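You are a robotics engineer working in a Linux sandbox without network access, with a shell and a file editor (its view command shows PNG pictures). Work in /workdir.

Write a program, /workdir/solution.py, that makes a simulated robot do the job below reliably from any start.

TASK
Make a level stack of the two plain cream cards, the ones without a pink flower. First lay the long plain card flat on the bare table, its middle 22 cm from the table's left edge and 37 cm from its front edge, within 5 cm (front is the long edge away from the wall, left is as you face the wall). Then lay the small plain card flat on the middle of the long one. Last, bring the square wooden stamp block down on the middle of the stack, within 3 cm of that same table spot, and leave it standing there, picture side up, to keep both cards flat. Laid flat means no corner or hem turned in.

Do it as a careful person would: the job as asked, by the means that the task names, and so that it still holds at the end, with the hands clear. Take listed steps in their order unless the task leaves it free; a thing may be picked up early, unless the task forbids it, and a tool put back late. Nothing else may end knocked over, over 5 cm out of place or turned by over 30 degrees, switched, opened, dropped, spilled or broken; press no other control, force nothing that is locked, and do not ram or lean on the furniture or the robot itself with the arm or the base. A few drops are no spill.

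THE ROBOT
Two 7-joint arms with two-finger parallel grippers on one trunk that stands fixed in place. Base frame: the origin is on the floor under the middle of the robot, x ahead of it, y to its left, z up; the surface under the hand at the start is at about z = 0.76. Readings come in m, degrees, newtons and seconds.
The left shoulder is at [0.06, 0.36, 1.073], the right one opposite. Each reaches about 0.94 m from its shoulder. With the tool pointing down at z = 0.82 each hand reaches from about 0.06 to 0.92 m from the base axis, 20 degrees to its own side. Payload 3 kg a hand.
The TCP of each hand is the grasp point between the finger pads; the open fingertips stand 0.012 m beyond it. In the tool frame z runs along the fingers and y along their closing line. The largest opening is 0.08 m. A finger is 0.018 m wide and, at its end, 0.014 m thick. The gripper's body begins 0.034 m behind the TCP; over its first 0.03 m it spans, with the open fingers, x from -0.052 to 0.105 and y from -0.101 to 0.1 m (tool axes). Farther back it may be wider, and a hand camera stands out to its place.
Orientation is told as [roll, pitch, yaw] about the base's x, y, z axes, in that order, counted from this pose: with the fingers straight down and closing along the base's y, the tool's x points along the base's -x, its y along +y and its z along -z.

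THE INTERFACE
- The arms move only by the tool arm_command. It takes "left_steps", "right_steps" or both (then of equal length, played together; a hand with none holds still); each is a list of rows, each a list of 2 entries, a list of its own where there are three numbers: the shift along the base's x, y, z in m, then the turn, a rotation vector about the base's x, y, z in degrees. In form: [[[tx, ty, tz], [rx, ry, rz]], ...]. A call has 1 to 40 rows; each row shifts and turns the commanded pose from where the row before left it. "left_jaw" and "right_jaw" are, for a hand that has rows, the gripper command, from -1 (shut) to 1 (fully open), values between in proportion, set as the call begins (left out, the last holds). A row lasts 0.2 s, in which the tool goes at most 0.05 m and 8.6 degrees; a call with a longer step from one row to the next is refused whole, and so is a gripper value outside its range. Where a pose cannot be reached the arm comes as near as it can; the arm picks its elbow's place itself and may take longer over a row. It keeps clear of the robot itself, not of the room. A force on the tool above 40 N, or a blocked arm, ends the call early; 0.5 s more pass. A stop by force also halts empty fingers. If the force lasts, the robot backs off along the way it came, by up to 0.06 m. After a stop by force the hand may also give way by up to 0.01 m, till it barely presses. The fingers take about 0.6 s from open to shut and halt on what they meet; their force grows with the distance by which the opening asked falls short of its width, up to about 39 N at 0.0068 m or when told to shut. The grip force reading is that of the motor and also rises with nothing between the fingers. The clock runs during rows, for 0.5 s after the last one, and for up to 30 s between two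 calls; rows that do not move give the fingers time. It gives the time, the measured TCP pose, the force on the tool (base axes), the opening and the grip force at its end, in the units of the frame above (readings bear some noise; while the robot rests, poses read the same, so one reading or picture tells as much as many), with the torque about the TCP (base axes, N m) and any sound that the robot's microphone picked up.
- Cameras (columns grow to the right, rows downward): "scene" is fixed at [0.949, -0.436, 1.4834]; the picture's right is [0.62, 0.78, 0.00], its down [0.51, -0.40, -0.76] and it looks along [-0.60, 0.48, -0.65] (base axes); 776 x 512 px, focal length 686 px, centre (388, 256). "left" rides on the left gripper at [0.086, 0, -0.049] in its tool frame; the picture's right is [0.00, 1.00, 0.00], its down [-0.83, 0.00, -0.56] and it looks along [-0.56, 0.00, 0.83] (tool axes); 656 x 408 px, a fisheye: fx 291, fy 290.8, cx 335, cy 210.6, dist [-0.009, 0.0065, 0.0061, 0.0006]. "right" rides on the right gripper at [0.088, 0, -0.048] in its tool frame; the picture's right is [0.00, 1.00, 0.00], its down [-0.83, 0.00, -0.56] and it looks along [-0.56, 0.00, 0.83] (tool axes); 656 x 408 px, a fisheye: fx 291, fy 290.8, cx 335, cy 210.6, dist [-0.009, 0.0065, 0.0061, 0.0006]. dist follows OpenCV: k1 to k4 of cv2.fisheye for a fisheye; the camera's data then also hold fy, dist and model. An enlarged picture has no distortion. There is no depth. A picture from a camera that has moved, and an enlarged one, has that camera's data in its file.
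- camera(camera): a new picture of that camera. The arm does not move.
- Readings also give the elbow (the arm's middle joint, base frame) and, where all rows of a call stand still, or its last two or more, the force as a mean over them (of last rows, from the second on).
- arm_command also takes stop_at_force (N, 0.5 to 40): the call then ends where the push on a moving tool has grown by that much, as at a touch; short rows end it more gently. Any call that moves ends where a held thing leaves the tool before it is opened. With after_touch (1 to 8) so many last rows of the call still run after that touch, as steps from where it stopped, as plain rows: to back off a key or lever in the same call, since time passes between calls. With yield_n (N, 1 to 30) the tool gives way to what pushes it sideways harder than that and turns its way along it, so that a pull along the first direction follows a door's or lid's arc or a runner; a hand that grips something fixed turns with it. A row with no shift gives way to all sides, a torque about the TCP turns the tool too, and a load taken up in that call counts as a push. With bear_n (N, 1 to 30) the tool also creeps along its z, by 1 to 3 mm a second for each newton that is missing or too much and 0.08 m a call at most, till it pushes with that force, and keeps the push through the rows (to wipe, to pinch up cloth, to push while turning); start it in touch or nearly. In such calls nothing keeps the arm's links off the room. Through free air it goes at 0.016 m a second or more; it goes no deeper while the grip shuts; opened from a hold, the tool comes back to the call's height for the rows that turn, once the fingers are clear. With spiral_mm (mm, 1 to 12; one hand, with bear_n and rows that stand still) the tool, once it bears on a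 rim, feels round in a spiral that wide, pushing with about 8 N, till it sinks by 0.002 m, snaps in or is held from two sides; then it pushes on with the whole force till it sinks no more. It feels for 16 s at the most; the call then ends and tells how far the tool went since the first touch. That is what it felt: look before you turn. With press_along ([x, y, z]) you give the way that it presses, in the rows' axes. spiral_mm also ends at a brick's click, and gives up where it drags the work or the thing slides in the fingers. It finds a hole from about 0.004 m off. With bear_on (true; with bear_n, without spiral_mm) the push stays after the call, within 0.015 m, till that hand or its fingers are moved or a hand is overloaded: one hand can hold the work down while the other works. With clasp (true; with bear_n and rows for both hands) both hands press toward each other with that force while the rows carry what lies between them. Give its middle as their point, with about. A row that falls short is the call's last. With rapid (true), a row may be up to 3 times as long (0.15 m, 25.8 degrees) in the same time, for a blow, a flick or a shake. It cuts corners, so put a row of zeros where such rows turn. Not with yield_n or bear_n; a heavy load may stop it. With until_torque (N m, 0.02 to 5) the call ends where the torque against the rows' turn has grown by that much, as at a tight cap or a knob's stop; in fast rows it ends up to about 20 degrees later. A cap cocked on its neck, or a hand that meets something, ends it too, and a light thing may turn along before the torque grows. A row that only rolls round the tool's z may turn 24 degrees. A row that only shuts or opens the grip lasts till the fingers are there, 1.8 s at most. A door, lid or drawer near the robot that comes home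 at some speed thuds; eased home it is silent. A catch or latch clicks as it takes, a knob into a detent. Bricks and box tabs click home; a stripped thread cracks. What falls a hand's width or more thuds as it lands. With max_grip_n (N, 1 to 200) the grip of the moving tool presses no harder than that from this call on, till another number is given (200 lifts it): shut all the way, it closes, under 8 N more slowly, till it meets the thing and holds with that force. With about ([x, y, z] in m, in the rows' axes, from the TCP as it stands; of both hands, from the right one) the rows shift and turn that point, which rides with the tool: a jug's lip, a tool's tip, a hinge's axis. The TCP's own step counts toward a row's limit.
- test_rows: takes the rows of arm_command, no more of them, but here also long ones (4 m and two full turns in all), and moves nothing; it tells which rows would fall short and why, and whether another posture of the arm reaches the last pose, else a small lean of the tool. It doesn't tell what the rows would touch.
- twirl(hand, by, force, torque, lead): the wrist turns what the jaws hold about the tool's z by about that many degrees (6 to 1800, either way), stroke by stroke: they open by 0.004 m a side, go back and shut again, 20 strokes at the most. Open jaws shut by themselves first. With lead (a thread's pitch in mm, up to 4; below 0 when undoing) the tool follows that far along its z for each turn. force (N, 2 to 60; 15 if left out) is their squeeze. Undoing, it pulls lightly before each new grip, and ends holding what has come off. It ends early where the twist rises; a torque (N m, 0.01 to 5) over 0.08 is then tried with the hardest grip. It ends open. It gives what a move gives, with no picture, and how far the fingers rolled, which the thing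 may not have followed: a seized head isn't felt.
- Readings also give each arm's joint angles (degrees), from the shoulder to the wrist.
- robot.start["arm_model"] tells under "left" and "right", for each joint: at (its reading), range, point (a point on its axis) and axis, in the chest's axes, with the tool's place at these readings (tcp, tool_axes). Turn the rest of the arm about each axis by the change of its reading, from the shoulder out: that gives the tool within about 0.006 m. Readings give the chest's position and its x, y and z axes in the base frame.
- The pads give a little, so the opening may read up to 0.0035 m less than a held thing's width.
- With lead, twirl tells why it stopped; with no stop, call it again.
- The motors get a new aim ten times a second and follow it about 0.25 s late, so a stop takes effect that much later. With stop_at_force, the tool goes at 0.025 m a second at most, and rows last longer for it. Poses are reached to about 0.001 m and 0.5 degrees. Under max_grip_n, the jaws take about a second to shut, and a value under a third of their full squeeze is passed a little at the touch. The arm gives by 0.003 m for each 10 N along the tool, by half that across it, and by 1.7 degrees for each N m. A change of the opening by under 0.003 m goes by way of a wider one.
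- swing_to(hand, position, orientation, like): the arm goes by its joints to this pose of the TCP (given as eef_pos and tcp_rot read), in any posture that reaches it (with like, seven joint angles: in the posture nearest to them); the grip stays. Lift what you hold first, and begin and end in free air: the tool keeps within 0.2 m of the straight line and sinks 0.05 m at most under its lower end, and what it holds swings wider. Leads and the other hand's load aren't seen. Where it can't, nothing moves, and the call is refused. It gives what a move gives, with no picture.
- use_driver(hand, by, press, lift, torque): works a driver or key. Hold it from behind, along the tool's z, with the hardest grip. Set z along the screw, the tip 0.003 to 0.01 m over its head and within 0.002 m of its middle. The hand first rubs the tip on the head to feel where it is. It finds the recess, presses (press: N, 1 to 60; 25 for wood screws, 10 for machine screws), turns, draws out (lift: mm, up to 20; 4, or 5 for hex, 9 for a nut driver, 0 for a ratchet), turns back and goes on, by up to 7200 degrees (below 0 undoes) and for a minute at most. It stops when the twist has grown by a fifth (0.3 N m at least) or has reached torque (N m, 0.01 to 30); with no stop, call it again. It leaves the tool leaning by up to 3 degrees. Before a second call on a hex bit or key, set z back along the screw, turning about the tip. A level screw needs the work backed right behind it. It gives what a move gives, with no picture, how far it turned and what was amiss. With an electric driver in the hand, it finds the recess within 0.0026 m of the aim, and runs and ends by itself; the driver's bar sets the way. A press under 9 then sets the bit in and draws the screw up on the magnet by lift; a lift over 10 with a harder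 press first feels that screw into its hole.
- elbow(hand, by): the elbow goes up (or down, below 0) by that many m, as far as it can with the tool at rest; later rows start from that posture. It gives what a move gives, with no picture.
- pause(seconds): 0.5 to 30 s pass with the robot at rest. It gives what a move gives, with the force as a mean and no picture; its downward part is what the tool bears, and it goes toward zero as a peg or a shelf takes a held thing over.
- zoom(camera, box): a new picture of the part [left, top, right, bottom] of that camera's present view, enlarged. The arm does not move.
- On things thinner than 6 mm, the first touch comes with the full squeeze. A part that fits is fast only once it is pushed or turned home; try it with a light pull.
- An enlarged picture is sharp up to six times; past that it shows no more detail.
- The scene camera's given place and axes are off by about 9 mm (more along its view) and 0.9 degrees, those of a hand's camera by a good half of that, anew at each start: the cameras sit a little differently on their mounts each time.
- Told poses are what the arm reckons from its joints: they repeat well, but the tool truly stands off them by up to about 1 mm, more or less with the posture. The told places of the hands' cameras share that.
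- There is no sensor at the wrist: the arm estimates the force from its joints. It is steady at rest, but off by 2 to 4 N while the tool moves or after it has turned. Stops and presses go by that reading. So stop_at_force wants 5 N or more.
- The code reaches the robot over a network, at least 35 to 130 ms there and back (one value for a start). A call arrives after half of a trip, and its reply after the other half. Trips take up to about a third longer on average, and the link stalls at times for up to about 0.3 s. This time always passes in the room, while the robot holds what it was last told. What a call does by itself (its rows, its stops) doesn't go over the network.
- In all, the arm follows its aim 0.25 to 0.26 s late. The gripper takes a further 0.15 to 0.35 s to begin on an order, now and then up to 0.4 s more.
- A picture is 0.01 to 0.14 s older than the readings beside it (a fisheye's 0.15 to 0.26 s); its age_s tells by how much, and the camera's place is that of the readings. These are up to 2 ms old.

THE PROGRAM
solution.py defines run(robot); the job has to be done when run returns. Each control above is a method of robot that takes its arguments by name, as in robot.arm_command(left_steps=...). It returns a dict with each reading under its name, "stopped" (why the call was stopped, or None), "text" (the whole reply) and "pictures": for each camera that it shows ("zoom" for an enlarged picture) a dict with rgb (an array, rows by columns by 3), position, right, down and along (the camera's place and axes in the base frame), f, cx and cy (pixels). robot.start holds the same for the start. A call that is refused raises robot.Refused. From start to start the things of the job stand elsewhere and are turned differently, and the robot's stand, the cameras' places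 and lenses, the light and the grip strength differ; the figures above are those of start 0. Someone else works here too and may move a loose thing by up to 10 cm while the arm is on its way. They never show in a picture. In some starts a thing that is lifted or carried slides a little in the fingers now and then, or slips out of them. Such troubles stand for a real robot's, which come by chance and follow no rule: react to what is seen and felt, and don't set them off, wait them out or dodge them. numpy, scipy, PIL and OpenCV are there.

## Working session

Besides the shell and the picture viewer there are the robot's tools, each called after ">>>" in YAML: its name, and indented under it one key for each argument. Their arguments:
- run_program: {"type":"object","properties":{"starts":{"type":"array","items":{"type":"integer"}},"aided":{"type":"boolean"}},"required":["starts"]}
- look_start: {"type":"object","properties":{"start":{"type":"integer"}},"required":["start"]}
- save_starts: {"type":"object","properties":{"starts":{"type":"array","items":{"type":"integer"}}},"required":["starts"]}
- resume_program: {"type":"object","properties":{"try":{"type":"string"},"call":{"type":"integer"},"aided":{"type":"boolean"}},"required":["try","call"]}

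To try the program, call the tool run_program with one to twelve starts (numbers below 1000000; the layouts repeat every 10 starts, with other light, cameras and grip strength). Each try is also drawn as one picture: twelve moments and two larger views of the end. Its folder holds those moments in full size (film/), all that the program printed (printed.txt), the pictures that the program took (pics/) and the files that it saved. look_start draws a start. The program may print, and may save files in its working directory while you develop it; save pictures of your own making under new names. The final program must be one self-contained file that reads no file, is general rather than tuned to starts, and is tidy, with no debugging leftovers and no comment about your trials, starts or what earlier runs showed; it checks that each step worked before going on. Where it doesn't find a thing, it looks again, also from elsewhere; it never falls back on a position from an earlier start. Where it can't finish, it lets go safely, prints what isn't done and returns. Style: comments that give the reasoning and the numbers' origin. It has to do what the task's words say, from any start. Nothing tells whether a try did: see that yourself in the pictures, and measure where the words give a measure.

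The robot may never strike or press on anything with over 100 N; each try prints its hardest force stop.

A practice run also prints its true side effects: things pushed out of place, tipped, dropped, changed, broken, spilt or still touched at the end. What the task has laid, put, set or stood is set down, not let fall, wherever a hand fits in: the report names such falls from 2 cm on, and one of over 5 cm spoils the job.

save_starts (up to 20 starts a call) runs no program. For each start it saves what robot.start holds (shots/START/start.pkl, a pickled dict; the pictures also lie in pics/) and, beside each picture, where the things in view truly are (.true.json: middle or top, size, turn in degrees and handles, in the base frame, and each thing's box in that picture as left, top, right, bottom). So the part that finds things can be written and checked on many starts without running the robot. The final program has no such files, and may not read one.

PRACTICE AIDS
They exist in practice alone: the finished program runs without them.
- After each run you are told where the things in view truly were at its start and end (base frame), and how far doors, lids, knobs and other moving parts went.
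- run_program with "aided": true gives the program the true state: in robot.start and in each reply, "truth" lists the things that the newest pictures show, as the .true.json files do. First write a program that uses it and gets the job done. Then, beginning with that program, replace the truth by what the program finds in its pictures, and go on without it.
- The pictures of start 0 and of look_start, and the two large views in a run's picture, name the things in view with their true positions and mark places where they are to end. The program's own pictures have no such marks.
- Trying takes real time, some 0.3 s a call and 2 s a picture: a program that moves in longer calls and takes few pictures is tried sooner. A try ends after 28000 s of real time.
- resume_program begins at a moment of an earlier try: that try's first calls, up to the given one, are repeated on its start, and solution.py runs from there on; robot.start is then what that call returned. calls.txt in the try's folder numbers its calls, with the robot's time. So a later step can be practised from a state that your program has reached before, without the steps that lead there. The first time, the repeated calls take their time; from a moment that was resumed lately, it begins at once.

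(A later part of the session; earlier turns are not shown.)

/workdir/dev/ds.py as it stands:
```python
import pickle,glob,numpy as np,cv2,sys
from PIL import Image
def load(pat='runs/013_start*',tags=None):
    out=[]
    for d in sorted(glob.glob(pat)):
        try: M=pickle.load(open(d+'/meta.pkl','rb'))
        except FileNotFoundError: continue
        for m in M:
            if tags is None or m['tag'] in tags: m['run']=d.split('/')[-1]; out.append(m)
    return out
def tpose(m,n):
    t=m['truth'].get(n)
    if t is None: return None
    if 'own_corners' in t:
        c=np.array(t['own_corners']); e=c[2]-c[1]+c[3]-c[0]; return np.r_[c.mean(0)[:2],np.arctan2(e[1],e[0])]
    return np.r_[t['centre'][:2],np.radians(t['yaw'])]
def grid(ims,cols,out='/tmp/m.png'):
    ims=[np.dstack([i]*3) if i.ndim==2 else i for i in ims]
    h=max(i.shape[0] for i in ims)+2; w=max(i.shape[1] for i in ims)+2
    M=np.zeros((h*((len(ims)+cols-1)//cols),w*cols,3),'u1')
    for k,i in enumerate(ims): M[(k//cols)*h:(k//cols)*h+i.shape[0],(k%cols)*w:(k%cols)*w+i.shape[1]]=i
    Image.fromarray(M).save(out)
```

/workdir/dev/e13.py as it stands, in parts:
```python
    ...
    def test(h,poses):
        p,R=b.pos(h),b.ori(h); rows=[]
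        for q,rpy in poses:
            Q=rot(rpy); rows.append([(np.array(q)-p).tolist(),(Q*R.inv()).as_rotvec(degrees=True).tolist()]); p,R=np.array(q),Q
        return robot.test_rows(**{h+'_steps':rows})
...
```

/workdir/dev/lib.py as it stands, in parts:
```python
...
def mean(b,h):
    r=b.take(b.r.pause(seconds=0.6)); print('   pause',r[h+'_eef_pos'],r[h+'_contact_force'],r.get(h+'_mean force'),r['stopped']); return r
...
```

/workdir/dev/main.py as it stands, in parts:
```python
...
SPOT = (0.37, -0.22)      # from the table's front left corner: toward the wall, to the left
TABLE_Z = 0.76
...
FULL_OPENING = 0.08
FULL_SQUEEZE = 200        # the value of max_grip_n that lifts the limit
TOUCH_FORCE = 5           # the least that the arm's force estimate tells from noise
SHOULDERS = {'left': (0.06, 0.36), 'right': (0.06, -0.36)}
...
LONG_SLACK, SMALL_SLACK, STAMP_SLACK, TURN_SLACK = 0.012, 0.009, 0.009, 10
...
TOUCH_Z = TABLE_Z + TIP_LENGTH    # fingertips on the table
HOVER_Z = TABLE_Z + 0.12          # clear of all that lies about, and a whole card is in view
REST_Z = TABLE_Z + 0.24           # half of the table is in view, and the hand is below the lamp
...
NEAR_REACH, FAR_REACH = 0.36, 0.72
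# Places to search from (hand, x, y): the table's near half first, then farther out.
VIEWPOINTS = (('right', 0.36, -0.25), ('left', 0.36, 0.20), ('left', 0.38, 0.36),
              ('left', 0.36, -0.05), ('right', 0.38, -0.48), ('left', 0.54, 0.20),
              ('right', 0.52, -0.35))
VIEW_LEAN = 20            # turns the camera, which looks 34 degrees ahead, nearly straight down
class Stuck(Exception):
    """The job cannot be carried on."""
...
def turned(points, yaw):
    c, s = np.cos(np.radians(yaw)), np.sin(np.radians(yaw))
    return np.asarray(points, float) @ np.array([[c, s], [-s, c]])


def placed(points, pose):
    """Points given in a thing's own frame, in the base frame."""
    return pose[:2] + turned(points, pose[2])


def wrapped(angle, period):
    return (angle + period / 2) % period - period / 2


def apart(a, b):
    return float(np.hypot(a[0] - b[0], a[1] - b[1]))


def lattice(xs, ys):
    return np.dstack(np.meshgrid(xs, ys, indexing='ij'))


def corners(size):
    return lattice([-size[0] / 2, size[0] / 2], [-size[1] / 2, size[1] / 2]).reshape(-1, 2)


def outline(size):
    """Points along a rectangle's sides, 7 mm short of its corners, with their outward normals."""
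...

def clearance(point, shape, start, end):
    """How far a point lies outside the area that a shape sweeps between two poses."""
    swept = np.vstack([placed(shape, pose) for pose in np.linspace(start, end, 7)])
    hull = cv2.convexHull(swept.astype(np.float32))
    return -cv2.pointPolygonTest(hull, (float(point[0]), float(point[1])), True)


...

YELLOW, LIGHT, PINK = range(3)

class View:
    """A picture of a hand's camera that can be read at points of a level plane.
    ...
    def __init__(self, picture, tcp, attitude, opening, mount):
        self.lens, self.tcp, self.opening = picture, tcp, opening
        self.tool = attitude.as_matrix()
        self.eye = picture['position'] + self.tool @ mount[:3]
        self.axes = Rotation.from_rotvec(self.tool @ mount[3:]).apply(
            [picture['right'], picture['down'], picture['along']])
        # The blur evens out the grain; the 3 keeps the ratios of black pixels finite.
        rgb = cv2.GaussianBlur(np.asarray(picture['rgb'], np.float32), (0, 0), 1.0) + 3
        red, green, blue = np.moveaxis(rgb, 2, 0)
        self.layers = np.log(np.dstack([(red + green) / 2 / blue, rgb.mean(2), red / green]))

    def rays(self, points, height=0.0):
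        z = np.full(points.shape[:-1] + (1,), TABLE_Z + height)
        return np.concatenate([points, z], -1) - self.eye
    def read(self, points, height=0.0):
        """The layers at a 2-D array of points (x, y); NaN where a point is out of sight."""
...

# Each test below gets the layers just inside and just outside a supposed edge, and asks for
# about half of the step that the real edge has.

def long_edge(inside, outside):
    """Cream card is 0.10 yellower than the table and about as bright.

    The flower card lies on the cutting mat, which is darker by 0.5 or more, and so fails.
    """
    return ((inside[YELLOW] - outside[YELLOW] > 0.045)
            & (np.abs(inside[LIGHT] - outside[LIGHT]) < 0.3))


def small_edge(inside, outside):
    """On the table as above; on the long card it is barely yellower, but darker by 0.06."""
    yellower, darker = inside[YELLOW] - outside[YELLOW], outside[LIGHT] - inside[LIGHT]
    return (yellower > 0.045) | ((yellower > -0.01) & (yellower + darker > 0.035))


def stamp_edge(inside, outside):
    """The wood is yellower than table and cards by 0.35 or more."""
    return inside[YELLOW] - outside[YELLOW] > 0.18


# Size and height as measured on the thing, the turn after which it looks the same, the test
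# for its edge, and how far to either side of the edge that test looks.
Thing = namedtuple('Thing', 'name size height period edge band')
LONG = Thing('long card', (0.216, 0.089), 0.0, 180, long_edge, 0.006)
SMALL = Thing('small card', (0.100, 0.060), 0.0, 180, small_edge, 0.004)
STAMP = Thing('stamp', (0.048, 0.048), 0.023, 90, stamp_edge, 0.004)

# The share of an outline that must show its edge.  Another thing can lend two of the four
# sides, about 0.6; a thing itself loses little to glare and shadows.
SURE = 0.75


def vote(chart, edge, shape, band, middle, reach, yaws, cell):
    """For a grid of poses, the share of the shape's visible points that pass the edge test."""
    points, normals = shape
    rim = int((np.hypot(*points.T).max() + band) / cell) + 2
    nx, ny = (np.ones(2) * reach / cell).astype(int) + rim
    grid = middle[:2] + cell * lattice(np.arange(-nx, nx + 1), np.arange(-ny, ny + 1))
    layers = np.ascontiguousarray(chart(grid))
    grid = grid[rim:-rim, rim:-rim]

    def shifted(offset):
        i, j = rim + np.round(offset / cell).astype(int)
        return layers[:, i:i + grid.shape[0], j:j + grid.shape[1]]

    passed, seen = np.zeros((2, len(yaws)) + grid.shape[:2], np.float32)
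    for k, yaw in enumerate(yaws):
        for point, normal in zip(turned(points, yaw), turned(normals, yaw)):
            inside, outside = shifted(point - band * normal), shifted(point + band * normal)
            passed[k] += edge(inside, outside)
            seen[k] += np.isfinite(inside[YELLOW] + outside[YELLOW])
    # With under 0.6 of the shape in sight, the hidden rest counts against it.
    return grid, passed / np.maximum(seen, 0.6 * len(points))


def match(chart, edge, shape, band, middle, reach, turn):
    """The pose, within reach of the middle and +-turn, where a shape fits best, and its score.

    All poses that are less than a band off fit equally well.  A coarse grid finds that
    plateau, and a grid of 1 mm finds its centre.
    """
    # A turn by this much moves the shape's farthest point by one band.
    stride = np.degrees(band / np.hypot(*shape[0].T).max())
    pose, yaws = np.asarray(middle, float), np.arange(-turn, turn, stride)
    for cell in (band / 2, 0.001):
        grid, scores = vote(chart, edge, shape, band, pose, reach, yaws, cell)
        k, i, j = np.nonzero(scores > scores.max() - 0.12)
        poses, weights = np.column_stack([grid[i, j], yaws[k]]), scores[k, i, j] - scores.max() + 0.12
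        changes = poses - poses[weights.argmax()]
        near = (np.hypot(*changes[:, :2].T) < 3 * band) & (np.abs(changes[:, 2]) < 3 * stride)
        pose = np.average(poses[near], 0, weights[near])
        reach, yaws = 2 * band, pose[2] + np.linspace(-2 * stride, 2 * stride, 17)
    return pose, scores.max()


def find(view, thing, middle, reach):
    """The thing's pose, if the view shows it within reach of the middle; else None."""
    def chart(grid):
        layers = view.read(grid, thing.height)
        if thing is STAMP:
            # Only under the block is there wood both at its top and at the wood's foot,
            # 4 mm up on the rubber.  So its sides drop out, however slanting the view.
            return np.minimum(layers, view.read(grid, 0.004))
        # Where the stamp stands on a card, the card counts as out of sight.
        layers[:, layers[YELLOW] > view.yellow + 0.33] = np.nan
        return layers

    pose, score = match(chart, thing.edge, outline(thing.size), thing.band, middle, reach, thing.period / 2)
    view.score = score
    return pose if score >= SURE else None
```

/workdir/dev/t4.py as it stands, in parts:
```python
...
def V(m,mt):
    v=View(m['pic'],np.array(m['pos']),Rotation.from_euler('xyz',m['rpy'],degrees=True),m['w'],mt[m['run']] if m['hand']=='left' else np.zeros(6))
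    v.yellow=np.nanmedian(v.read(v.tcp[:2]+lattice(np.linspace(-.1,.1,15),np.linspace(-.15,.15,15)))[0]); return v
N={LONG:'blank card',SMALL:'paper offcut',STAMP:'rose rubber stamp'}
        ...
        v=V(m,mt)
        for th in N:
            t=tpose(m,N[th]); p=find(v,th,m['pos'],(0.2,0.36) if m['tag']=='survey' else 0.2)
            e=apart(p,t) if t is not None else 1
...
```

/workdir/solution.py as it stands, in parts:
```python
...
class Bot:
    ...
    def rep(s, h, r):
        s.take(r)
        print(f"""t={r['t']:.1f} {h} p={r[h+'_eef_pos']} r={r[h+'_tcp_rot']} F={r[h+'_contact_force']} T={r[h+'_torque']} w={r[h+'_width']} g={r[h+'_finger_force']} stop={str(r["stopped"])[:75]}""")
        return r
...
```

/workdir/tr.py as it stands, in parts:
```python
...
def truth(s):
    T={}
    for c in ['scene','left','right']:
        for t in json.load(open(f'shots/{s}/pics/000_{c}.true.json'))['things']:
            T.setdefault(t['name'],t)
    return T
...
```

```bash
cd /workdir && python3 - <<'EOF'
s=open('dev/main.py').read()
s=s.replace('''        self.layers = np.log(np.dstack([(red + green) / 2 / blue, rgb.mean(2), red / green]))
''','''        self.layers = np.log(np.dstack([(red + green) / 2 / blue, rgb.mean(2), red / green]))
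        rows, columns = red.shape
        self.usual = np.median(self.layers[rows // 4:-rows // 4, columns // 4:-columns // 4], (0, 1))
''')
a=s.index('def small_edge'); b=s.index('def stamp_edge')
s=s[:a]+'''def small_edge(inside, outside):
    """On the table as above; on the long card it is no yellower, but darker by 0.06.

    Of that, 0.035 is left once the shading has been taken out (see find).
    """
    return (inside[YELLOW] - outside[YELLOW] > 0.045) | (outside[LIGHT] - inside[LIGHT] > 0.015)


'''+s[b:]
s=s.replace('def vote(chart, edge, shape, band, middle, reach, yaws, cell):','def vote(chart, edge, shape, band, middle, reach, yaws, cell, least):')
s=s.replace('''    """For a grid of poses, the share of the shape's visible points that pass the edge test."""''','''    """For a grid of poses, the share of the shape's visible points that pass the edge test.

    Where less than the least share of them is visible, those that are missing count as failed.
    """''')
s=s.replace('''    # With under 0.6 of the shape in sight, the hidden rest counts against it.
    return grid, passed / np.maximum(seen, 0.6 * len(points))''','''    return grid, passed / np.maximum(seen, least * len(points))''')
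s=s.replace('def match(chart, edge, shape, band, middle, reach, turn):','def match(chart, edge, shape, band, middle, reach, turn, least=0.85):')
s=s.replace('reach, yaws, cell)\n        k, i, j','reach, yaws, cell, least)\n        k, i, j')
a=s.index('def find(view')
s=s[:a]+'''def find(view, thing, middle, reach, least=0.85, under=None):
    """The thing's pose, if the view shows it within reach of the middle; else None.

    For the small card, under is the pose of the long one, where that is known.
    """
    def chart(grid):
        layers = view.read(grid, thing.height)
        if thing is STAMP:
            # Only where the block stands is there wood both at its top and at the wood's
            # foot, 4 mm up on the rubber.  So its sides drop out, however slanting the view.
            return np.minimum(layers, view.read(grid, 0.004))
        # Where the stamp stands on a card, the card counts as out of sight.
        layers[:, layers[YELLOW] > view.usual[YELLOW] + 0.33] = np.nan
        if thing is SMALL:
            # Brightness counts on the long card only, and only its sharp steps: shadows are
            # soft, so taking off the mean over some 6 mm around removes them.
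            card = np.isfinite(layers[LIGHT]) & (under is not None and covers(LONG, under, grid, -0.002))
            light, sigma = np.where(card, layers[LIGHT], 0), 0.006 / apart(grid[0, 0], grid[0, 1])
            total, weight = (cv2.GaussianBlur(a.astype(np.float32), (0, 0), sigma) for a in (light, card))
            layers[LIGHT] = np.where(card, light - total / (weight + 1e-6), np.nan)
        return layers

    pose, score = match(chart, thing.edge, outline(thing.size), thing.band, middle, reach,
                        thing.period / 2, least)
    view.score = score
    return pose if score >= SURE else None
'''
s=s.replace('''def clearance(''','''def covers(thing, pose, points, margin=0.0):
    """Which points lie on a thing at this pose, or within the margin around it."""
    return (np.abs(turned(points - pose[:2], -pose[2])) < np.array(thing.size) / 2 + margin).all(-1)


def clearance(''')
open('dev/main.py','w').write(s)
t=open('dev/t4.py').read()
t=t.replace("    v.yellow=np.nanmedian(v.read(v.tcp[:2]+lattice(np.linspace(-.1,.1,15),np.linspace(-.15,.15,15)))[0]); return v","    return v")
t=t.replace("p=find(v,th,m['pos'],(0.2,0.36) if m['tag']=='survey' else 0.2)","u=tpose(m,N[LONG]); u[2]=np.degrees(u[2]); p=find(v,th,m['pos'],(0.2,0.36) if m['tag']=='survey' else 0.2,under=u)")
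t=t.replace("for th in N:","for th in (LONG,SMALL):")
open('dev/t4.py','w').write(t)
EOF
time python3 dev/t4.py
```

```text
('long card', 'end', True) 7 min score [(0.87, 0.3, '18l'), (1.0, 0.3, '19l')] err med/max 3.1 (6.2, '17r')
('long card', 'long', True) 30 min score [(0.88, 1.6, '19l'), (0.93, 0.7, '19l')] err med/max 1.0 (3.0, '18l')
('long card', 'long_done', True) 10 min score [(1.0, 0.4, '15l'), (1.0, 0.6, '13l')] err med/max 2.2 (3.6, '17l')
('long card', 'long_low', True) 10 min score [(0.73, 2.7, '12l'), (0.78, 2.7, '14l')] err med/max 3.0 (8.8, '19l')
('long card', 'small', False) 13 max false [(0.42, 635.1, '19l'), (0.45, 451.2, '13l')]
('long card', 'small_low', False) 13 max false [(0.44, 454.0, '13l'), (0.48, 460.0, '11l')]
('long card', 'small_touch', False) 13 max false [(0.42, 458.8, '15l'), (0.45, 508.1, '13l')]
('long card', 'stack', True) 10 min score [(1.0, 0.7, '11l'), (1.0, 1.4, '12l')] err med/max 2.1 (3.2, '13l')
('long card', 'stack_low', True) 10 min score [(0.95, 3.7, '18l'), (0.98, 0.4, '11l')] err med/max 1.8 (3.7, '18l')
('long card', 'stamp', False) 7 max false [(0.51, 806.1, '18l'), (0.64, 727.8, '15l')]
('long card', 'stamp_held', False) 7 max false [(0.42, 669.3, '18l'), (0.45, 355.0, '19l')]
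('long card', 'stamp_low', False) 7 max false [(0.48, 763.4, '18l'), (0.5, 653.2, '15l')]
('long card', 'survey', True) 20 min score [(0.79, 22.5, '15r'), (0.81, 2.7, '15l')] err med/max 2.4 (22.5, '15r')
('small card', 'end', True) 7 min score [(0.92, 3.4, '15l'), (1.0, 1.6, '18l')] err med/max 3.2 (8.5, '17r')
('small card', 'long', False) 4 max false [(0.71, 197.2, '16l'), (0.72, 261.1, '15l')]
('small card', 'long', True) 26 min score [(0.63, 1.4, '14l'), (0.63, 2.0, '10l')] err med/max 1.4 (3.7, '18l')
('small card', 'long_done', False) 10 max false [(0.64, 468.8, '17l'), (0.67, 560.4, '16l')]
('small card', 'long_low', True) 10 min score [(0.76, 1.3, '11l'), (0.76, 1.5, '14l')] err med/max 1.8 (8.2, '19l')
('small card', 'small', True) 13 min score [(1.0, 0.5, '14l'), (1.0, 0.7, '16l')] err med/max 1.5 (5.2, '18l')
('small card', 'small_low', True) 13 min score [(1.0, 0.5, '17l'), (1.0, 0.6, '11l')] err med/max 1.8 (2.8, '18l')
('small card', 'small_touch', True) 13 min score [(1.0, 1.0, '14l'), (1.0, 1.1, '10l')] err med/max 1.8 (3.4, '18l')
('small card', 'stack', False) 1 max false [(0.67, 560.7, '16l')]
('small card', 'stack', True) 9 min score [(1.0, 0.9, '11l'), (1.0, 1.1, '12l')] err med/max 2.0 (2.9, '18l')
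('small card', 'stack_low', False) 1 max false [(0.61, 423.7, '16l')]
('small card', 'stack_low', True) 9 min score [(1.0, 0.7, '11l'), (1.0, 0.8, '17l')] err med/max 1.4 (3.1, '18l')
('small card', 'stamp', False) 7 max false [(0.7, 576.5, '15l'), (0.78, 611.2, '18l')]
('small card', 'stamp_held', False) 7 max false [(0.84, 480.4, '13r'), (0.97, 592.2, '18l')]
('small card', 'stamp_low', False) 7 max false [(0.67, 582.5, '15l'), (0.74, 609.6, '18l')]
('small card', 'survey', False) 7 max false [(0.68, 293.5, '17l'), (0.71, 506.5, '16l')]
('small card', 'survey', True) 13 min score [(1.0, 1.4, '11l'), (1.0, 1.6, '14r')] err med/max 3.8 (10.9, '18r')
real	1m22.638s
user	1m22.124s
sys	0m0.669s
```

```bash
cd /workdir && python3 - <<'EOF'
s=open('dev/main.py').read()
a=s.index('# Each test below'); 
s=s[:a]+'''# Each test below gets the layers just inside and just outside a supposed edge, and asks for
# about half of the step that the real edge has.

def card_edge(inside, outside):
    """Cream card is 0.10 yellower than the table and about as bright.

    The flower card lies on the cutting mat, which is darker by 0.5 or more, and so fails.
    """
    return ((inside[YELLOW] - outside[YELLOW] > 0.045)
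            & (np.abs(inside[LIGHT] - outside[LIGHT]) < 0.3))


def small_edge(inside, outside):
    """On the long card the small one is no yellower, but a shade darker: 0.035 in SHARP."""
    return card_edge(inside, outside) | (outside[SHARP] - inside[SHARP] > 0.015)


def stamp_edge(inside, outside):
    """The wood is yellower than table and cards by 0.35 or more."""
    return inside[YELLOW] - outside[YELLOW] > 0.18


# Size and height as measured on the thing; the turn after which it looks the same; the test
# for its edge; how far to either side of the edge the test looks; and the share of the outline
# that must pass.  Two sides borrowed from something else give 0.5 to 0.6.  The small card needs
# more, as it can borrow them from the long one and the grain adds a few points.
Thing = namedtuple('Thing', 'name size height period edge band sure')
LONG = Thing('long card', (0.216, 0.089), 0.0, 180, card_edge, 0.006, 0.72)
SMALL = Thing('small card', (0.100, 0.060), 0.0, 180, small_edge, 0.004, 0.80)
STAMP = Thing('stamp', (0.048, 0.048), 0.023, 90, stamp_edge, 0.004, 0.72)


'''+s[s.index('def vote('):s.index('def find(view')]+'''def find(view, thing, middle, reach, table, long_card=None, least=0.85):
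    """The thing's pose, if the view shows it within reach of the middle; else None."""
    def chart(grid):
        layers = view.read(grid, thing.height)
        if thing is STAMP:
            # Only where the block stands is there wood both at its top and at the wood's
            # foot, 4 mm up on the rubber.  So its sides drop out, however slanting the view.
            return np.minimum(layers, view.read(grid, 0.004))
        # The floor's planks, and the stamp where it stands on a card, count as out of sight.
        depth, side = np.moveaxis(turned(grid - table[:2], -table[2]), 2, 0)
        layers[:, (depth < 0) | (side > 0) | (layers[YELLOW] > view.usual[YELLOW] + 0.33)] = np.nan
        # SHARP is the brightness on the long card less its mean over some 6 mm around.  That
        # keeps the small card's edges and takes out shadows, which are soft.
        card = np.isfinite(layers[LIGHT]) & (long_card is not None and covers(LONG, long_card, grid, -0.002))
        light, sigma = np.where(card, layers[LIGHT], 0), 0.006 / apart(grid[0, 0], grid[0, 1])
        total, weight = (cv2.GaussianBlur(a.astype(np.float32), (0, 0), sigma) for a in (light, card))
        return np.vstack([layers, [np.where(card, light - total / (weight + 1e-6), np.nan)]])

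    pose, score = match(chart, thing.edge, outline(thing.size), thing.band, middle, reach,
                        thing.period / 2, least)
    return pose if score >= thing.sure else None


def has_flower(view, card, stamp):
    """Whether a long card has pink on it, other than the ink stains of the stamp."""
    points = placed(lattice(*(np.arange(-s / 2 + 0.004, s / 2, 0.005) for s in LONG.size)), card)
    pink = view.read(points)[PINK] > view.usual[PINK] + 0.5    # the ink has over 1
    if stamp is not None:
        pink &= ~covers(STAMP, stamp, points, 0.03)
    return pink.sum() >= 8    # 2 square cm, a quarter of the flower


def find_table(view):
    """The pose of the table's front left corner, its x toward the wall; None if not in view."""
    def edge(inside, outside):
        # Inside is the bright, grey top; outside the wooden floor, or the robot's black stand.
        top = (inside[YELLOW] < view.usual[YELLOW] + 0.07) & (inside[LIGHT] > view.usual[LIGHT] - 0.7)
        return top & ((outside[YELLOW] - inside[YELLOW] > 0.04) | (inside[LIGHT] - outside[LIGHT] > 0.4))

    # 0.45 of the front edge and 0.27 of the left one: longer than any card, and in one view.
    front, left = np.linspace((0, -0.01), (0, -0.45), 25), np.linspace((0.01, 0), (0.27, 0), 25)
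    shape = np.vstack([front, left]), np.repeat([(-1, 0), (0, 1)], 25, 0)
    pose, score = match(view.read, edge, shape, 0.006, view.eye + (-0.05, 0.12, 0), (0.15, 0.25), 20)
    return pose if score >= 0.72 else None


def clutter(view, point):
    """The share of a hand's breadth of table that is not seen to be bare, or flat card."""
    around = np.linspace(-0.05, 0.05, 9)
    yellow, light, _ = view.read(point[:2] + lattice(around, around)) - view.usual[:, None, None]
    return 1 - np.mean((-0.07 < yellow) & (yellow < 0.2) & (light > -0.4))


def edge_points(view, card):
    """Points on the long card's edges as exactly as the view shows them, and their normals."""
    points, normals = outline(LONG.size)
    offsets = np.linspace(-0.01, 0.01, 41)
    yellow = view.read(placed(points[:, None] + offsets[:, None] * normals[:, None], card))[YELLOW]
    clear = np.isfinite(yellow).all(1) & (np.abs(yellow[:, 0] - yellow[:, -1] - 0.11) < 0.07)
    fall = yellow[clear, :-4] - yellow[clear, 4:]
    weights = np.clip(fall - fall.max(1, keepdims=True) / 2, 0, None)
    shifts = weights @ offsets[2:-2] / weights.sum(1)
    return placed(points[clear] + shifts[:, None] * normals[clear], card), normals[clear]


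def fit_mount(sightings):
    """The camera's shift and turn on its mount (tool axes) from views of the long card.

    It is the one with which all views put the card's edges in the same place; None if there
    is no such one, as when the card was moved in between.
    """
    edges = [(view, *edge_points(view, card)) for view, card in sightings]

    def misfits(x):
        shift, turn, card = x[:3], x[3:6], np.r_[x[6:8], np.degrees(x[8])]
        # In units of what is to be expected: the mount's stated 5 mm and half a degree are
        # about 3 mm and 0.006 rad for each axis, and an edge is seen to 1 mm.
        parts = [shift / 0.003, turn / 0.006]
        for view, points, normals in edges:
            eye = view.eye + view.tool @ shift
            rays = Rotation.from_rotvec(view.tool @ turn).apply(view.rays(points))
            hits = eye[:2] + rays[:, :2] * (TABLE_Z - eye[2]) / rays[:, 2:]
            out = (turned(hits - card[:2], -card[2]) * normals).sum(1) - np.abs(normals) @ LONG.size / 2
            parts.append(out / 0.001)
        return np.concatenate(parts)

    card = sightings[-1][1]
    fit = least_squares(misfits, np.r_[np.zeros(6), card[:2], np.radians(card[2])],
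                        x_scale=0.003, loss='soft_l1')
    return fit.x[:6] if np.percentile(np.abs(fit.fun), 90) < 1.5 else None


# ------------------------------------------------------------------------------ moving

STILL = [[0, 0, 0], [0, 0, 0]]


class Arm:
    """One arm, with its gripper and camera.

    The tool is turned by a yaw about the vertical, and may lean about the fingers' closing
    line, so that they point back under the camera.
    """

    def __init__(self, robot, side):
        self.robot, self.side, self.shoulder = robot, side, SHOULDERS[side]
        self.readings = dict(robot.start)
        self.mount = np.zeros(6)
        self.held = None    # the range of openings at which the grip has its thing

    def reading(self, name):
        return self.readings[f'{self.side}_{name}']

    @property
    def position(self):
        return np.array(self.reading('eef_pos'))

    @property
    def attitude(self):
        return Rotation.from_euler('xyz', self.reading('tcp_rot'), degrees=True)

    @property
    def pose(self):
        return np.r_[self.position[:2], self.reading('tcp_rot')[2]]

    def look(self):
        reply = self.robot.camera(camera=self.side)
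        self.readings.update(reply)
        return View(reply['pictures'][self.side], self.position, self.attitude,
                    self.reading('width'), self.mount)

    def play(self, rows, opening=None, squeeze=FULL_SQUEEZE, **options):
        """Play rows, 40 to a call; False if they were stopped."""
        if opening is not None:
            options.update({f'{self.side}_jaw': 2 * opening / FULL_OPENING - 1, 'max_grip_n': squeeze})
        for first in range(0, len(rows), 40):
            reply = self.robot.arm_command(**{f'{self.side}_steps': rows[first:first + 40]}, **options)
            self.readings.update(reply)
            if reply['stopped']:
                return False
        return True

    def shift(self, by, step, turn=(0, 0, 0), turn_step=8, settle=0, **options):
        """Shift and turn the commanded pose in equal rows no longer than these steps."""
        count = int(max(np.linalg.norm(by) / step, np.linalg.norm(turn) / turn_step)) + 1
        row = [np.divide(by, count).tolist(), np.divide(turn, count).tolist()]
        return self.play([row] * count + [STILL] * settle, **options)

    def move(self, pose, z, lean=0, step=0.045, **options):
        """Go straight to a pose; False if the arm was stopped or fell short."""
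        target = np.r_[pose[:2], z]
        turn = Rotation.from_euler('xyz', (0, lean, pose[2]), degrees=True) * self.attitude.inv()
        return (self.shift(target - self.position, step, turn.as_rotvec(degrees=True), **options)
                and np.linalg.norm(target - self.position) < 0.004)

    def lift_to(self, z, step, **options):
        return self.shift((0, 0, z - self.position[2]), step, **options)

    def travel(self, pose, z, lean=0):
        """Go to a place in free air, first straight up if the fingers are among the things."""
        if self.position[2] < TOUCH_Z + 0.04:
            self.lift_to(TOUCH_Z + 0.05, 0.012)
        # The last, still row lets the arm come to rest before a picture, which is 0.26 s old.
        return self.move(pose, z, lean, opening=FULL_OPENING, settle=1)

    def rest(self):
        """Wait at the arm's own side, out of the other one's way."""
        self.travel((0.38, self.shoulder[1] * 1.65, 0), REST_Z, VIEW_LEAN)

    def feel_down(self, expected, step):
        """Sink till the fingers or their load touch, at about the expected height of the TCP.

        The stop takes 0.25 s to act, so only very short rows touch gently.  A stop well
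        above the expected height may be noise; it counts once the arm can sink no farther.
        """
        for _ in range(4):
            before = self.position[2]
            if self.lift_to(expected - 0.008, step, stop_at_force=TOUCH_FORCE):
                return False
            if self.position[2] < expected + 0.002 or before - self.position[2] < 0.001:
                return True
        return False

    def touch(self, pose, opening):
        """Set the fingertips on the table, or on a card, without pressing."""
        return (self.move(pose, TOUCH_Z + 0.035, opening=opening)
                and self.move(pose, TOUCH_Z + 0.005, step=0.005, stop_at_force=2 * TOUCH_FORCE)
                and self.feel_down(TOUCH_Z, 0.0006) and self.position[2] < TOUCH_Z + 0.005)

    def grip(self, opening, squeeze, widths):
        """Close toward an opening; True if the fingers then hold a thing of these widths."""
        self.held = widths
        return self.play([STILL] * 6, opening, squeeze) and self.holds()

    def holds(self):
        # The grip force of empty fingers at rest reads 0.2 N at most.
        return (self.held is not None and self.held[0] < self.reading('width') < self.held[1]
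                and self.reading('finger_force') > 0.3)

    def carry(self, pose, height, lean=0):
        """Lift the held thing by this height and take it to a pose, unless it slips out."""
        z = self.position[2] + height
        self.lift_to(z, 0.004)
        for _ in range(3):
            if not self.holds() or self.move(pose, z, lean, step=0.02, turn_step=4):
                break
        return self.holds()

    def release(self):
        self.held = None
        self.play([STILL] * 4, FULL_OPENING)


# ----------------------------------------------------------------------------- the job

class Job:
    def __init__(self, robot):
        self.left, self.right = Arm(robot, 'left'), Arm(robot, 'right')
        self.active = None
        self.table = self.spot = None
        self.poses = {}        # where each thing was last seen
        self.overviews = []
        self.card_grips = 0

    def take(self, arm):
        """Go on with this arm; the other one makes room."""
        if self.active not in (None, arm):
            self.active.rest()
        self.active = arm
        return arm

    # Finding things

    def overview(self, side, x, y):
        arm = self.take(getattr(self, side))
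        arm.travel((x, y, 0), REST_Z, VIEW_LEAN)
        return arm.look()

    def see(self, view, thing, middle, reach, least=0.85):
        """Note the thing's pose if the view shows it."""
        pose = find(view, thing, np.asarray(middle), reach, self.table, self.poses.get(LONG), least)
        if pose is None or (thing is LONG and has_flower(view, pose, self.poses.get(STAMP))):
            return False
        self.poses[thing] = pose
        return True

    def scan(self, view):
        """Look all over an overview for the things whose place is not known."""
        for thing in (STAMP, LONG, SMALL):
            if thing not in self.poses:
                self.see(view, thing, view.tcp + (0.03, 0, 0), (0.2, 0.35))

    def where(self, thing):
        """The thing's pose; if that is not known, it is searched for from all viewpoints."""
        for viewpoint in VIEWPOINTS:
            if thing not in self.poses:
                self.scan(self.overview(*viewpoint))
        if thing not in self.poses:
            raise Stuck(f'the {thing.name} is nowhere to be seen')
        return self.poses[thing]

    def look_at(self, arm, place, lean=VIEW_LEAN):
        """Look closely at a place and note what lies within 0.13, past any move of 10 cm.

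        What was thought to be there but shows from neither of two sides is forgotten.
        """
        missing = [STAMP, LONG, SMALL]
        for aside, z in ((0, HOVER_Z), (-35 if place[2] > 0 else 35, HOVER_Z + 0.05)):
            self.take(arm).travel(place + (0, 0, aside), z, lean)
            view = arm.look()
            unseen = [thing for thing in missing if not self.see(view, thing, place, 0.13)]
            # A thing that is partly covered will do if it is just where it was thought to be.
            missing = [thing for thing in unseen
                       if thing in self.poses and apart(self.poses[thing], place) < 0.06
                       and not self.see(view, thing, self.poses[thing], 0.01, least=0.55)]
            if not missing:
                return
        for thing in missing:
            del self.poses[thing]

    def confirmed(self, thing, pose, within):
        """Whether the newest sight of a thing still agrees with this pose."""
        return (thing in self.poses and apart(self.poses[thing], pose) < within
                and abs(wrapped(self.poses[thing][2] - pose[2], thing.period)) < TURN_SLACK)

    def measure_table(self):
        for side, x, y in VIEWPOINTS:
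            if side == 'left':
                view = self.overview(side, x, y)
                self.table = find_table(view)
                if self.table is not None:
                    self.spot = np.r_[placed(SPOT, self.table), self.table[2]]
                    return view
        raise Stuck("the table's front left corner is nowhere to be seen")

    def calibrate(self):
        """Measure how the left camera sits: the small card leaves the fingers 8 mm a side."""
        arm = self.left
        for _ in range(3):
            sightings = []
            # Turning the hand tells a sideways error; height and lean tell the rest.
            for yaw, z, lean in ((60, HOVER_Z + 0.05, 0), (-60, HOVER_Z + 0.05, 0),
                                 (0, HOVER_Z + 0.05, 30), (0, HOVER_Z, 0)):
                place = np.r_[self.where(LONG)[:2], yaw]
                self.take(arm).travel(np.r_[placed((-0.02, 0), place), yaw], z, lean)
                view = arm.look()
                if self.see(view, LONG, place, 0.13):
                    sightings.append((view, self.poses[LONG]))
            if not sightings:
                del self.poses[LONG]
            mount = fit_mount(sightings) if len(sightings) >= 3 else None
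            if mount is not None:
                arm.mount = mount
                return
        print('The left camera could not be calibrated; its stated place is used.')

    # The steps.  Each gives up quietly when something is not as expected, and ends with a look.

    def room(self, point, thing):
        """How far a point is from all that a card, and the fingers on it, sweep on its way."""
        start = self.poses[thing]
        end = np.r_[self.spot[:2], start[2] + wrapped(self.spot[2] - start[2], 180)]
        fingers = (0.018, FULL_OPENING + 2 * 0.014)
        return min(clearance(point, corners(size), start, end) for size in (thing.size, fingers))

    def reach_card(self, thing, opening):
        """Bring the fingertips down at a card's middle, across it; True if it lies there."""
        arm, pose = self.left, self.poses[thing].copy()
        pose[2] = wrapped(pose[2], 180)
        # From 0.02 farther back the long card's near end is in view, too.
        self.look_at(arm, np.r_[placed((-0.02, 0), pose), pose[2]], lean=0)
        if not self.confirmed(thing, pose, 0.03):
            return False
        # The stamp's corners are 0.034 from its middle.
        if STAMP in self.poses and self.room(self.poses[STAMP], thing) < 0.038:
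            self.move_stamp(None)
            return False
        pose = self.poses[thing].copy()
        pose[2] = arm.pose[2] + wrapped(pose[2] - arm.pose[2], 180)
        if arm.touch(pose, opening) and self.see(arm.look(), thing, pose, 0.01, least=0.45):
            return True
        self.look_at(arm, pose)
        return False

    def lay_long(self):
        arm = self.left
        # At 0.05 the tips are well on the card, and far enough apart to steer it.
        if not self.reach_card(LONG, 0.05):
            return
        # 2 mm deeper, the arm's give makes about 6 N: the pads then drag the card along.
        turn = wrapped(self.spot[2] - arm.pose[2], 180)
        if arm.shift((0, 0, -0.002), 0.0003):
            arm.shift(np.r_[self.spot[:2] - arm.pose[:2], 0], 0.009, (0, 0, turn), turn_step=2)
        self.poses[LONG] = arm.pose
        self.look_at(arm, arm.pose)

    def lay_small(self):
        arm, target = self.left, self.poses[LONG].copy()
        if not self.reach_card(SMALL, 0.076):
            return
        # The fingers meet the edges at 0.062, and the card dents from about 2 N on.  So they
        # close with 1 N, and no farther than a little past that, in case they ride over an
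        # edge.  As a grip can leave the card narrower, each further one may go 3 mm farther.
        narrowest = max(0.058 - 0.003 * self.card_grips, 0.049)
        self.card_grips += 1
        floor = arm.position[2]
        target[2] = wrapped(target[2], 180)
        # Carried 12 mm high, it clears the long card and has no way to fall.  It is let go
        # 1.5 mm over the long card, which lies 1 mm high, so that the tips don't drag that.
        if arm.grip(narrowest, 1, (0.047, 0.064)) and arm.carry(target, 0.012):
            arm.lift_to(floor + 0.0025, 0.003)
        arm.release()
        self.poses[SMALL] = arm.pose
        self.look_at(arm, arm.pose)

    def stand_stamp(self):
        middle = (self.poses[LONG][:2] + self.poses[SMALL][:2]) / 2
        self.move_stamp(np.r_[middle, wrapped(self.poses[SMALL][2], 90)])

    def free_place(self, arm):
        """The nearest bare place for the stamp, out of the cards' way and in the left hand's reach."""
        def cost(point):
            reaches = [apart(point, a.shoulder) for a in (self.left, arm)]
            hindered = (min(reaches) < NEAR_REACH + 0.02 or max(reaches) > FAR_REACH - 0.04
                        or any(self.room(point, card) < 0.06 for card in (LONG, SMALL) if card in self.poses))
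            return hindered, min(clutter(view, point) for view in self.overviews) + apart(point, self.poses[STAMP])

        places = placed(lattice((0.08, 0.12, 0.16, 0.2), np.arange(-0.9, -0.08, 0.03)), self.table)
        return np.r_[min(places.reshape(-1, 2), key=cost), self.table[2]]

    def move_stamp(self, target):
        """Stand the stamp at the target; with none, or beyond the left hand, at a free place."""
        pose = self.poses[STAMP].copy()
        arm = self.left if apart(pose, self.left.shoulder) < FAR_REACH else self.right
        if target is None or arm is self.right:
            target = self.free_place(arm)
        # Close to the shoulder the fingers point back at it, which keeps the wrist out.  The
        # lean is about their closing line, so the block stays level between them.
        nearest = min(apart(point, arm.shoulder) for point in np.linspace(pose, target, 20))
        lean = np.clip(250 * (NEAR_REACH - nearest), 0, 35)
        heading = np.degrees(np.arctan2(*(pose[:2] - arm.shoulder)[::-1])) if lean else 0
        pose[2] = heading + wrapped(pose[2] - heading, 90)
        self.look_at(arm, pose, lean)
        if not self.confirmed(STAMP, pose, 0.03):
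            return
        pose = np.r_[self.poses[STAMP][:2], pose[2] + wrapped(self.poses[STAMP][2] - pose[2], 90)]
        # The tips go to 5 mm over the table (leaning, a corner of theirs dips a little).  They
        # wait just over the block for a last look, and stop if they land on it all the same.
        z = TOUCH_Z + 0.005 + 0.005 * np.sin(np.radians(lean))
        if (arm.move(pose, z + 0.03, lean, settle=1)
                and self.see(arm.look(), STAMP, pose, 0.01, least=0.6) and self.confirmed(STAMP, pose, 0.008)
                and arm.move(pose, z, lean, step=0.005, stop_at_force=2 * TOUCH_FORCE)):
            # The fingers cover 18 mm of the block.  Lifted by 19 mm, it clears the cards however
            # far it slides down in them, and would fall less than 2 cm.
            if arm.grip(0, FULL_SQUEEZE, (0.044, 0.051)) and arm.carry(target, 0.019, lean):
                arm.feel_down(z + 0.001, 0.001)
            arm.release()
            self.poses[STAMP] = arm.pose
        self.look_at(arm, arm.pose, max(lean, VIEW_LEAN))

    def open_step(self):
        """The first step that the things' last seen places show to be open; None if none is."""
        long_card = self.where(LONG)
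        if apart(long_card, self.spot) > LONG_SLACK:
            return self.lay_long
        small_card = self.where(SMALL)
        if not self.confirmed(SMALL, long_card, SMALL_SLACK):
            return self.lay_small
        if apart(self.where(STAMP), (long_card + small_card) / 2) > STAMP_SLACK:
            return self.stand_stamp
        return None

    def do(self):
        self.overviews = [self.overview('right', 0.36, -0.25), self.measure_table()]
        for view in self.overviews:
            self.scan(view)
        self.calibrate()
        self.measure_table()
        # Four steps do the job; the rest is for those that have to be done again.
        for _ in range(20):
            step = self.open_step()
            if step is None:
                return
            step()
        raise Stuck('it does not come right, however often it is done again')

    def undone(self):
        """The parts of the job that have not been seen done."""
        goals = ((LONG, self.spot, 0.05, 'the long card at its spot'),
                 (SMALL, self.poses.get(LONG), 0.02, 'the small card on its middle'),
                 (STAMP, self.spot, 0.03, 'the stamp on the stack'))
        return [text for thing, goal, within, text in goals
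                if thing not in self.poses or goal is None or apart(self.poses[thing], goal) > within]

    def withdraw(self):
        """Set down whatever is still held, and take the hand away."""
        arm = self.active
        if arm.holds():
            arm.feel_down(TOUCH_Z, 0.001)
            arm.release()
        arm.rest()


def run(robot):
    job = Job(robot)
    try:
        job.do()
        print('Done: both cards are stacked at the spot, and the stamp stands on them.')
    except (Stuck, robot.Refused) as trouble:
        print(f'Stopped: {trouble}. Not done: {"; ".join(job.undone()) or "the last evening out"}.')
    job.withdraw()
'''
s=s.replace("YELLOW, LIGHT, PINK = range(3)","YELLOW, LIGHT, PINK, SHARP = range(4)")
s=s.replace("""VIEWPOINTS = (('right', 0.36, -0.25), ('left', 0.36, 0.20), ('left', 0.38, 0.36),
              ('left', 0.36, -0.05), ('right', 0.38, -0.48), ('left', 0.54, 0.20),
              ('right', 0.52, -0.35))""","""VIEWPOINTS = (('left', 0.36, 0.25), ('left', 0.36, -0.03), ('left', 0.40, 0.40), ('left', 0.52, 0.15),
              ('right', 0.36, -0.25), ('right', 0.38, -0.48), ('right', 0.52, -0.35))""")
open('dev/main.py','w').write(s)
EOF
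cat > dev/harness.py <<'EOF'


# ======== dev harness (aided logging) ========
import io, json, pickle, contextlib, traceback, time as _time
_run = run
_NAMES = {'long card': 'blank card', 'small card': 'paper offcut', 'stamp': 'rose rubber stamp'}
class _Proxy:
    def __init__(s, robot):
        s.r = robot; s.start = robot.start; s.Refused = robot.Refused; s.truth = {}; s.meta = []; s.n = 0; s.note(robot.start); s.tag = ''
    def note(s, rep):
        for t in rep.get('truth', []) or []: s.truth[t['name']] = t
    def arm_command(s, **k):
        r = s.r.arm_command(**k); s.note(r); s.n += 1
        h = 'left' if 'left_steps' in k else 'right'
        print(f"  #{s.n} t={r['t']:.1f} {h[0]} n={len(k[h+'_steps'])} p={r[h+'_eef_pos']} r={r[h+'_tcp_rot']} F={r[h+'_contact_force']} w={r[h+'_width']} g={r[h+'_finger_force']} {str(r['stopped'] or '')[:95]}" + (' SHORT '+r['text'][:200] if 'short' in r['text'] else ''))
        return r
    def camera(s, camera):
        r = s.r.camera(camera=camera); s.note(r); s.n += 1; h = camera
        s.meta.append(dict(tag=s.tag, n=s.n, hand=h, truth=json.loads(json.dumps({k: v for k, v in s.truth.items() if k in _NAMES.values() or 'table' in k})), pos=r[h+'_eef_pos'], rpy=r[h+'_tcp_rot'], w=r[h+'_width'], pic=r['pictures'][h], mount=getattr(s.job, h).mount.copy()))
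        print(f'  #{s.n} camera {h}')
        return r
    def tpose(s, name):
        t = s.truth.get(_NAMES[name])
        if t is None: return None
        if 'own_corners' in t:
            c = np.array(t['own_corners']); e = c[2]-c[1]+c[3]-c[0]; return np.r_[c.mean(0)[:2], np.degrees(np.arctan2(e[1], e[0]))]
        return np.r_[t['centre'][:2], t['yaw']]
def run(robot):
    buf = io.StringIO(); P = _Proxy(robot); G = globals()
    last = {}
    m0, f0, fm0, ft0, init0 = G['match'], G['find'], G['fit_mount'], G['find_table'], Job.__init__
    def match_(*a, **k):
        r = m0(*a, **k); last['r'] = r; return r
    def find_(view, thing, middle, reach, *a, **k):
        r = f0(view, thing, middle, reach, *a, **k); p, sc = last['r']; t = P.tpose(thing.name)
        e = None if t is None else np.r_[(p[:2]-t[:2])*1000, wrapped(p[2]-t[2], thing.period)].round(1)
        near = t is not None and np.all(np.abs(t[:2]-np.asarray(middle)[:2]) < reach)
        if r is not None or near or sc > 0.6:
            print(f"      SEE {'ok' if r is not None else 'NO'} {thing.name} reach={np.max(reach)} s={sc:.2f} p={p.round(3)} err={e} {'BAD' if r is not None and e is not None and np.hypot(*e[:2]) > 15 else ''}{'MISS' if r is None and near else ''}")
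        return r
    def fit_(s):
        r = fm0(s); print('      MOUNT', None if r is None else np.r_[r[:3]*1000, np.degrees(r[3:])].round(2), len(s)); return r
    def ft_(v):
        r = ft0(v); p, sc = last['r']; g = P.truth.get('table left side')
        print('      TABLE', p.round(3), round(float(sc), 2), None if g is None else ((placed(SPOT, p)-g['top'][:2])*1000).round(1)); return r
    def init_(self, r): init0(self, r); P.job = self
    G.update(match=match_, find=find_, fit_mount=fit_, find_table=ft_); Job.__init__ = init_
    def traced(name):
        f = getattr(Job, name)
        def g(self, *a):
            P.tag = name; print('STEP', name, *a); return f(self, *a)
        setattr(Job, name, g)
    for n in ('calibrate', 'lay_long', 'lay_small', 'move_stamp', 'measure_table', 'withdraw'): traced(n)
    if 'scenario' in G: G['scenario'](P)
    with contextlib.redirect_stdout(buf):
        try: _run(P)
        except Exception: print(traceback.format_exc())
        print('TRUTH', {n: None if P.tpose(n) is None else P.tpose(n).round(3).tolist() for n in _NAMES}, P.truth.get('table left side', {}).get('top'))
    open('log.txt', 'w').write(buf.getvalue()); pickle.dump(P.meta, open('meta.pkl', 'wb'))
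EOF
cat dev/main.py dev/harness.py > solution.py && python3 -c "import solution"
```

```text
(no output)
```

>>> run_program:
  starts: [10,19]
  aided: true

```text
start 10: the program ran to its end; ended at 2 s after 2 calls; force stops 0; side effects: none; picture: runs/015_start10/film.png
truly, at the start (base frame, m): blank card middle [0.37, 0.03, 0.76], its own corners [[0.261, 0.07, 0.76], [0.264, -0.018, 0.76], [0.479, -0.011, 0.76], [0.476, 0.078, 0.76]], 100% lying open; table left side top [0.58, 0.18, 0.76], turned -90.0 degrees; paper offcut middle [0.35, -0.13, 0.76], its own corners [[0.304, -0.094, 0.76], [0.297, -0.154, 0.76], [0.396, -0.166, 0.76], [0.403, -0.106, 0.76]], 100% lying open; rose rubber stamp middle [0.283, -0.388, 0.771], turned 108.0 degrees; porcelain palette middle [0.679, -0.266, 0.771], turned -55.0 degrees; cutting mat middle [0.701, -0.35, 0.761], turned -90.0 degrees; stamped flower card middle [0.643, -0.422, 0.763], its own corners [[0.535, -0.378, 0.763], [0.536, -0.467, 0.763], [0.752, -0.465, 0.763], [0.751, -0.377, 0.763]], 100% lying open; pink ink pad lid middle [0.762, 0.145, 0.774], turned -87.0 degrees; green ink pad lid middle [0.762, 0.24, 0.774], turned -94.0 degrees; pink ink pad middle [0.762, 0.145, 0.767], turned -87.0 degrees; green ink pad middle [0.762, 0.24, 0.767], turned -94.0 degrees; blue ink pad lid middle [0.762, 0.335, 0.774], turned -88.0 degrees; blue ink pad middle [0.762, 0.335, 0.767], turned -88.0 degrees; water brush head middle [0.718, -0.471, 0.77], turned -178.0 degrees
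truly, at the end (base frame, m): blank card middle [0.37, 0.03, 0.76], its own corners [[0.261, 0.07, 0.76], [0.264, -0.018, 0.76], [0.479, -0.011, 0.76], [0.476, 0.078, 0.76]], 100% lying open; table left side top [0.58, 0.18, 0.76], turned -90.0 degrees; paper offcut middle [0.35, -0.13, 0.76], its own corners [[0.304, -0.094, 0.76], [0.297, -0.154, 0.76], [0.396, -0.166, 0.76], [0.403, -0.106, 0.76]], 100% lying open; rose rubber stamp middle [0.283, -0.388, 0.771], turned 108.0 degrees; porcelain palette middle [0.679, -0.266, 0.771], turned -55.0 degrees; stamped flower card middle [0.643, -0.422, 0.763], its own corners [[0.535, -0.378, 0.763], [0.536, -0.467, 0.763], [0.752, -0.465, 0.763], [0.751, -0.377, 0.763]], 100% lying open; pink ink pad lid middle [0.762, 0.145, 0.774], turned -87.0 degrees; green ink pad lid middle [0.762, 0.24, 0.774], turned -94.0 degrees; pink ink pad middle [0.762, 0.145, 0.767], turned -87.0 degrees; green ink pad middle [0.762, 0.24, 0.767], turned -94.0 degrees; cutting mat middle [0.701, -0.35, 0.761], turned -90.0 degrees; blue ink pad lid middle [0.762, 0.335, 0.774], turned -88.0 degrees; blue ink pad middle [0.762, 0.335, 0.767], turned -88.0 degrees

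start 19: the program ran to its end; ended at 2 s after 2 calls; force stops 0; side effects: none; picture: runs/015_start19/film.png
truly, at the start (base frame, m): blank card middle [0.37, 0.03, 0.76], its own corners [[0.261, 0.07, 0.76], [0.264, -0.018, 0.76], [0.479, -0.011, 0.76], [0.476, 0.078, 0.76]], 100% lying open; table left side top [0.58, 0.18, 0.76], turned -90.0 degrees; paper offcut middle [0.35, -0.13, 0.76], its own corners [[0.304, -0.094, 0.76], [0.297, -0.154, 0.76], [0.396, -0.166, 0.76], [0.403, -0.106, 0.76]], 100% lying open; rose rubber stamp middle [0.389, -0.207, 0.771], turned -15.0 degrees; green ink pad lid middle [0.762, 0.24, 0.774], turned -94.0 degrees; white lamp head middle [0.796, 0.034, 1.188], turned to -0.0 degrees (shut 0.0, open 35.0); green ink pad middle [0.762, 0.24, 0.767], turned -94.0 degrees; blue ink pad lid middle [0.762, 0.335, 0.774], turned -88.0 degrees; pink ink pad lid middle [0.762, 0.145, 0.774], turned -87.0 degrees; porcelain palette middle [0.679, -0.266, 0.771], turned -55.0 degrees; blue ink pad middle [0.762, 0.335, 0.767], turned -88.0 degrees; pink ink pad middle [0.762, 0.145, 0.767], turned -87.0 degrees; cutting mat middle [0.701, -0.35, 0.761], turned -90.0 degrees; stamped flower card middle [0.643, -0.422, 0.763], its own corners [[0.535, -0.378, 0.763], [0.536, -0.467, 0.763], [0.752, -0.465, 0.763], [0.751, -0.377, 0.763]], 100% lying open
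truly, at the end (base frame, m): blank card middle [0.37, 0.03, 0.76], its own corners [[0.261, 0.07, 0.76], [0.264, -0.018, 0.76], [0.479, -0.011, 0.76], [0.476, 0.078, 0.76]], 100% lying open; table left side top [0.58, 0.18, 0.76], turned -90.0 degrees; paper offcut middle [0.35, -0.13, 0.76], its own corners [[0.304, -0.094, 0.76], [0.297, -0.154, 0.76], [0.396, -0.166, 0.76], [0.403, -0.106, 0.76]], 100% lying open; rose rubber stamp middle [0.389, -0.207, 0.771], turned -15.0 degrees; green ink pad lid middle [0.762, 0.24, 0.774], turned -94.0 degrees; green ink pad middle [0.762, 0.24, 0.767], turned -94.0 degrees; blue ink pad lid middle [0.762, 0.335, 0.774], turned -88.0 degrees; pink ink pad lid middle [0.762, 0.145, 0.774], turned -87.0 degrees; blue ink pad middle [0.762, 0.335, 0.767], turned -88.0 degrees; pink ink pad middle [0.762, 0.145, 0.767], turned -87.0 degrees; porcelain palette middle [0.679, -0.266, 0.771], turned -55.0 degrees; white lamp head middle [0.796, 0.034, 1.188], turned to -0.0 degrees (shut 0.0, open 35.0); stamped flower card middle [0.643, -0.422, 0.763], its own corners [[0.535, -0.378, 0.763], [0.536, -0.467, 0.763], [0.752, -0.465, 0.763], [0.751, -0.377, 0.763]], 100% lying open; cutting mat middle [0.701, -0.35, 0.761], turned -90.0 degrees
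truly, parts that move: white lamp head turns from 0 (shut) to 35 (open) degrees: -0 at the start, -0 to -0 on the way, -0 at the end
```

```bash
cd /workdir && cut -c1-200 runs/015_start10/log.txt
```

```text
  #1 t=1.8 r n=6 p=[0.3603, -0.2504, 1.0] r=[0.0, 19.9, 0.2] F=[0.5, -1.6, -0.2] w=0.0801 g=0.0 
Traceback (most recent call last):
  File "solution.py", line 764, in run
    try: _run(P)
         ~~~~^^^
  File "solution.py", line 704, in run
    job.do()
    ~~~~~~^^
  File "solution.py", line 671, in do
    self.overviews = [self.overview('right', 0.36, -0.25), self.measure_table()]
                      ~~~~~~~~~~~~~^^^^^^^^^^^^^^^^^^^^^^
  File "solution.py", line 474, in overview
    return arm.look()
           ~~~~~~~~^^
  File "solution.py", line 364, in look
    reply = self.robot.camera(camera=self.side)
  File "solution.py", line 727, in camera
    s.meta.append(dict(tag=s.tag, n=s.n, hand=h, truth=json.loads(json.dumps({k: v for k, v in s.truth.items() if k in _NAMES.values() or 'table' in k})), pos=r[h+'_eef_pos'], rpy=r[h+'_tcp_rot'], w=r
                                                                                                                                                               ~^^^^^^^^^^^^^^
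KeyError: 'right_eef_pos'

TRUTH {'long card': [0.37, 0.03, 1.998], 'small card': [0.35, -0.13, -6.911], 'stamp': [0.283, -0.388, 108.0]} [0.58, 0.18, 0.76]
```

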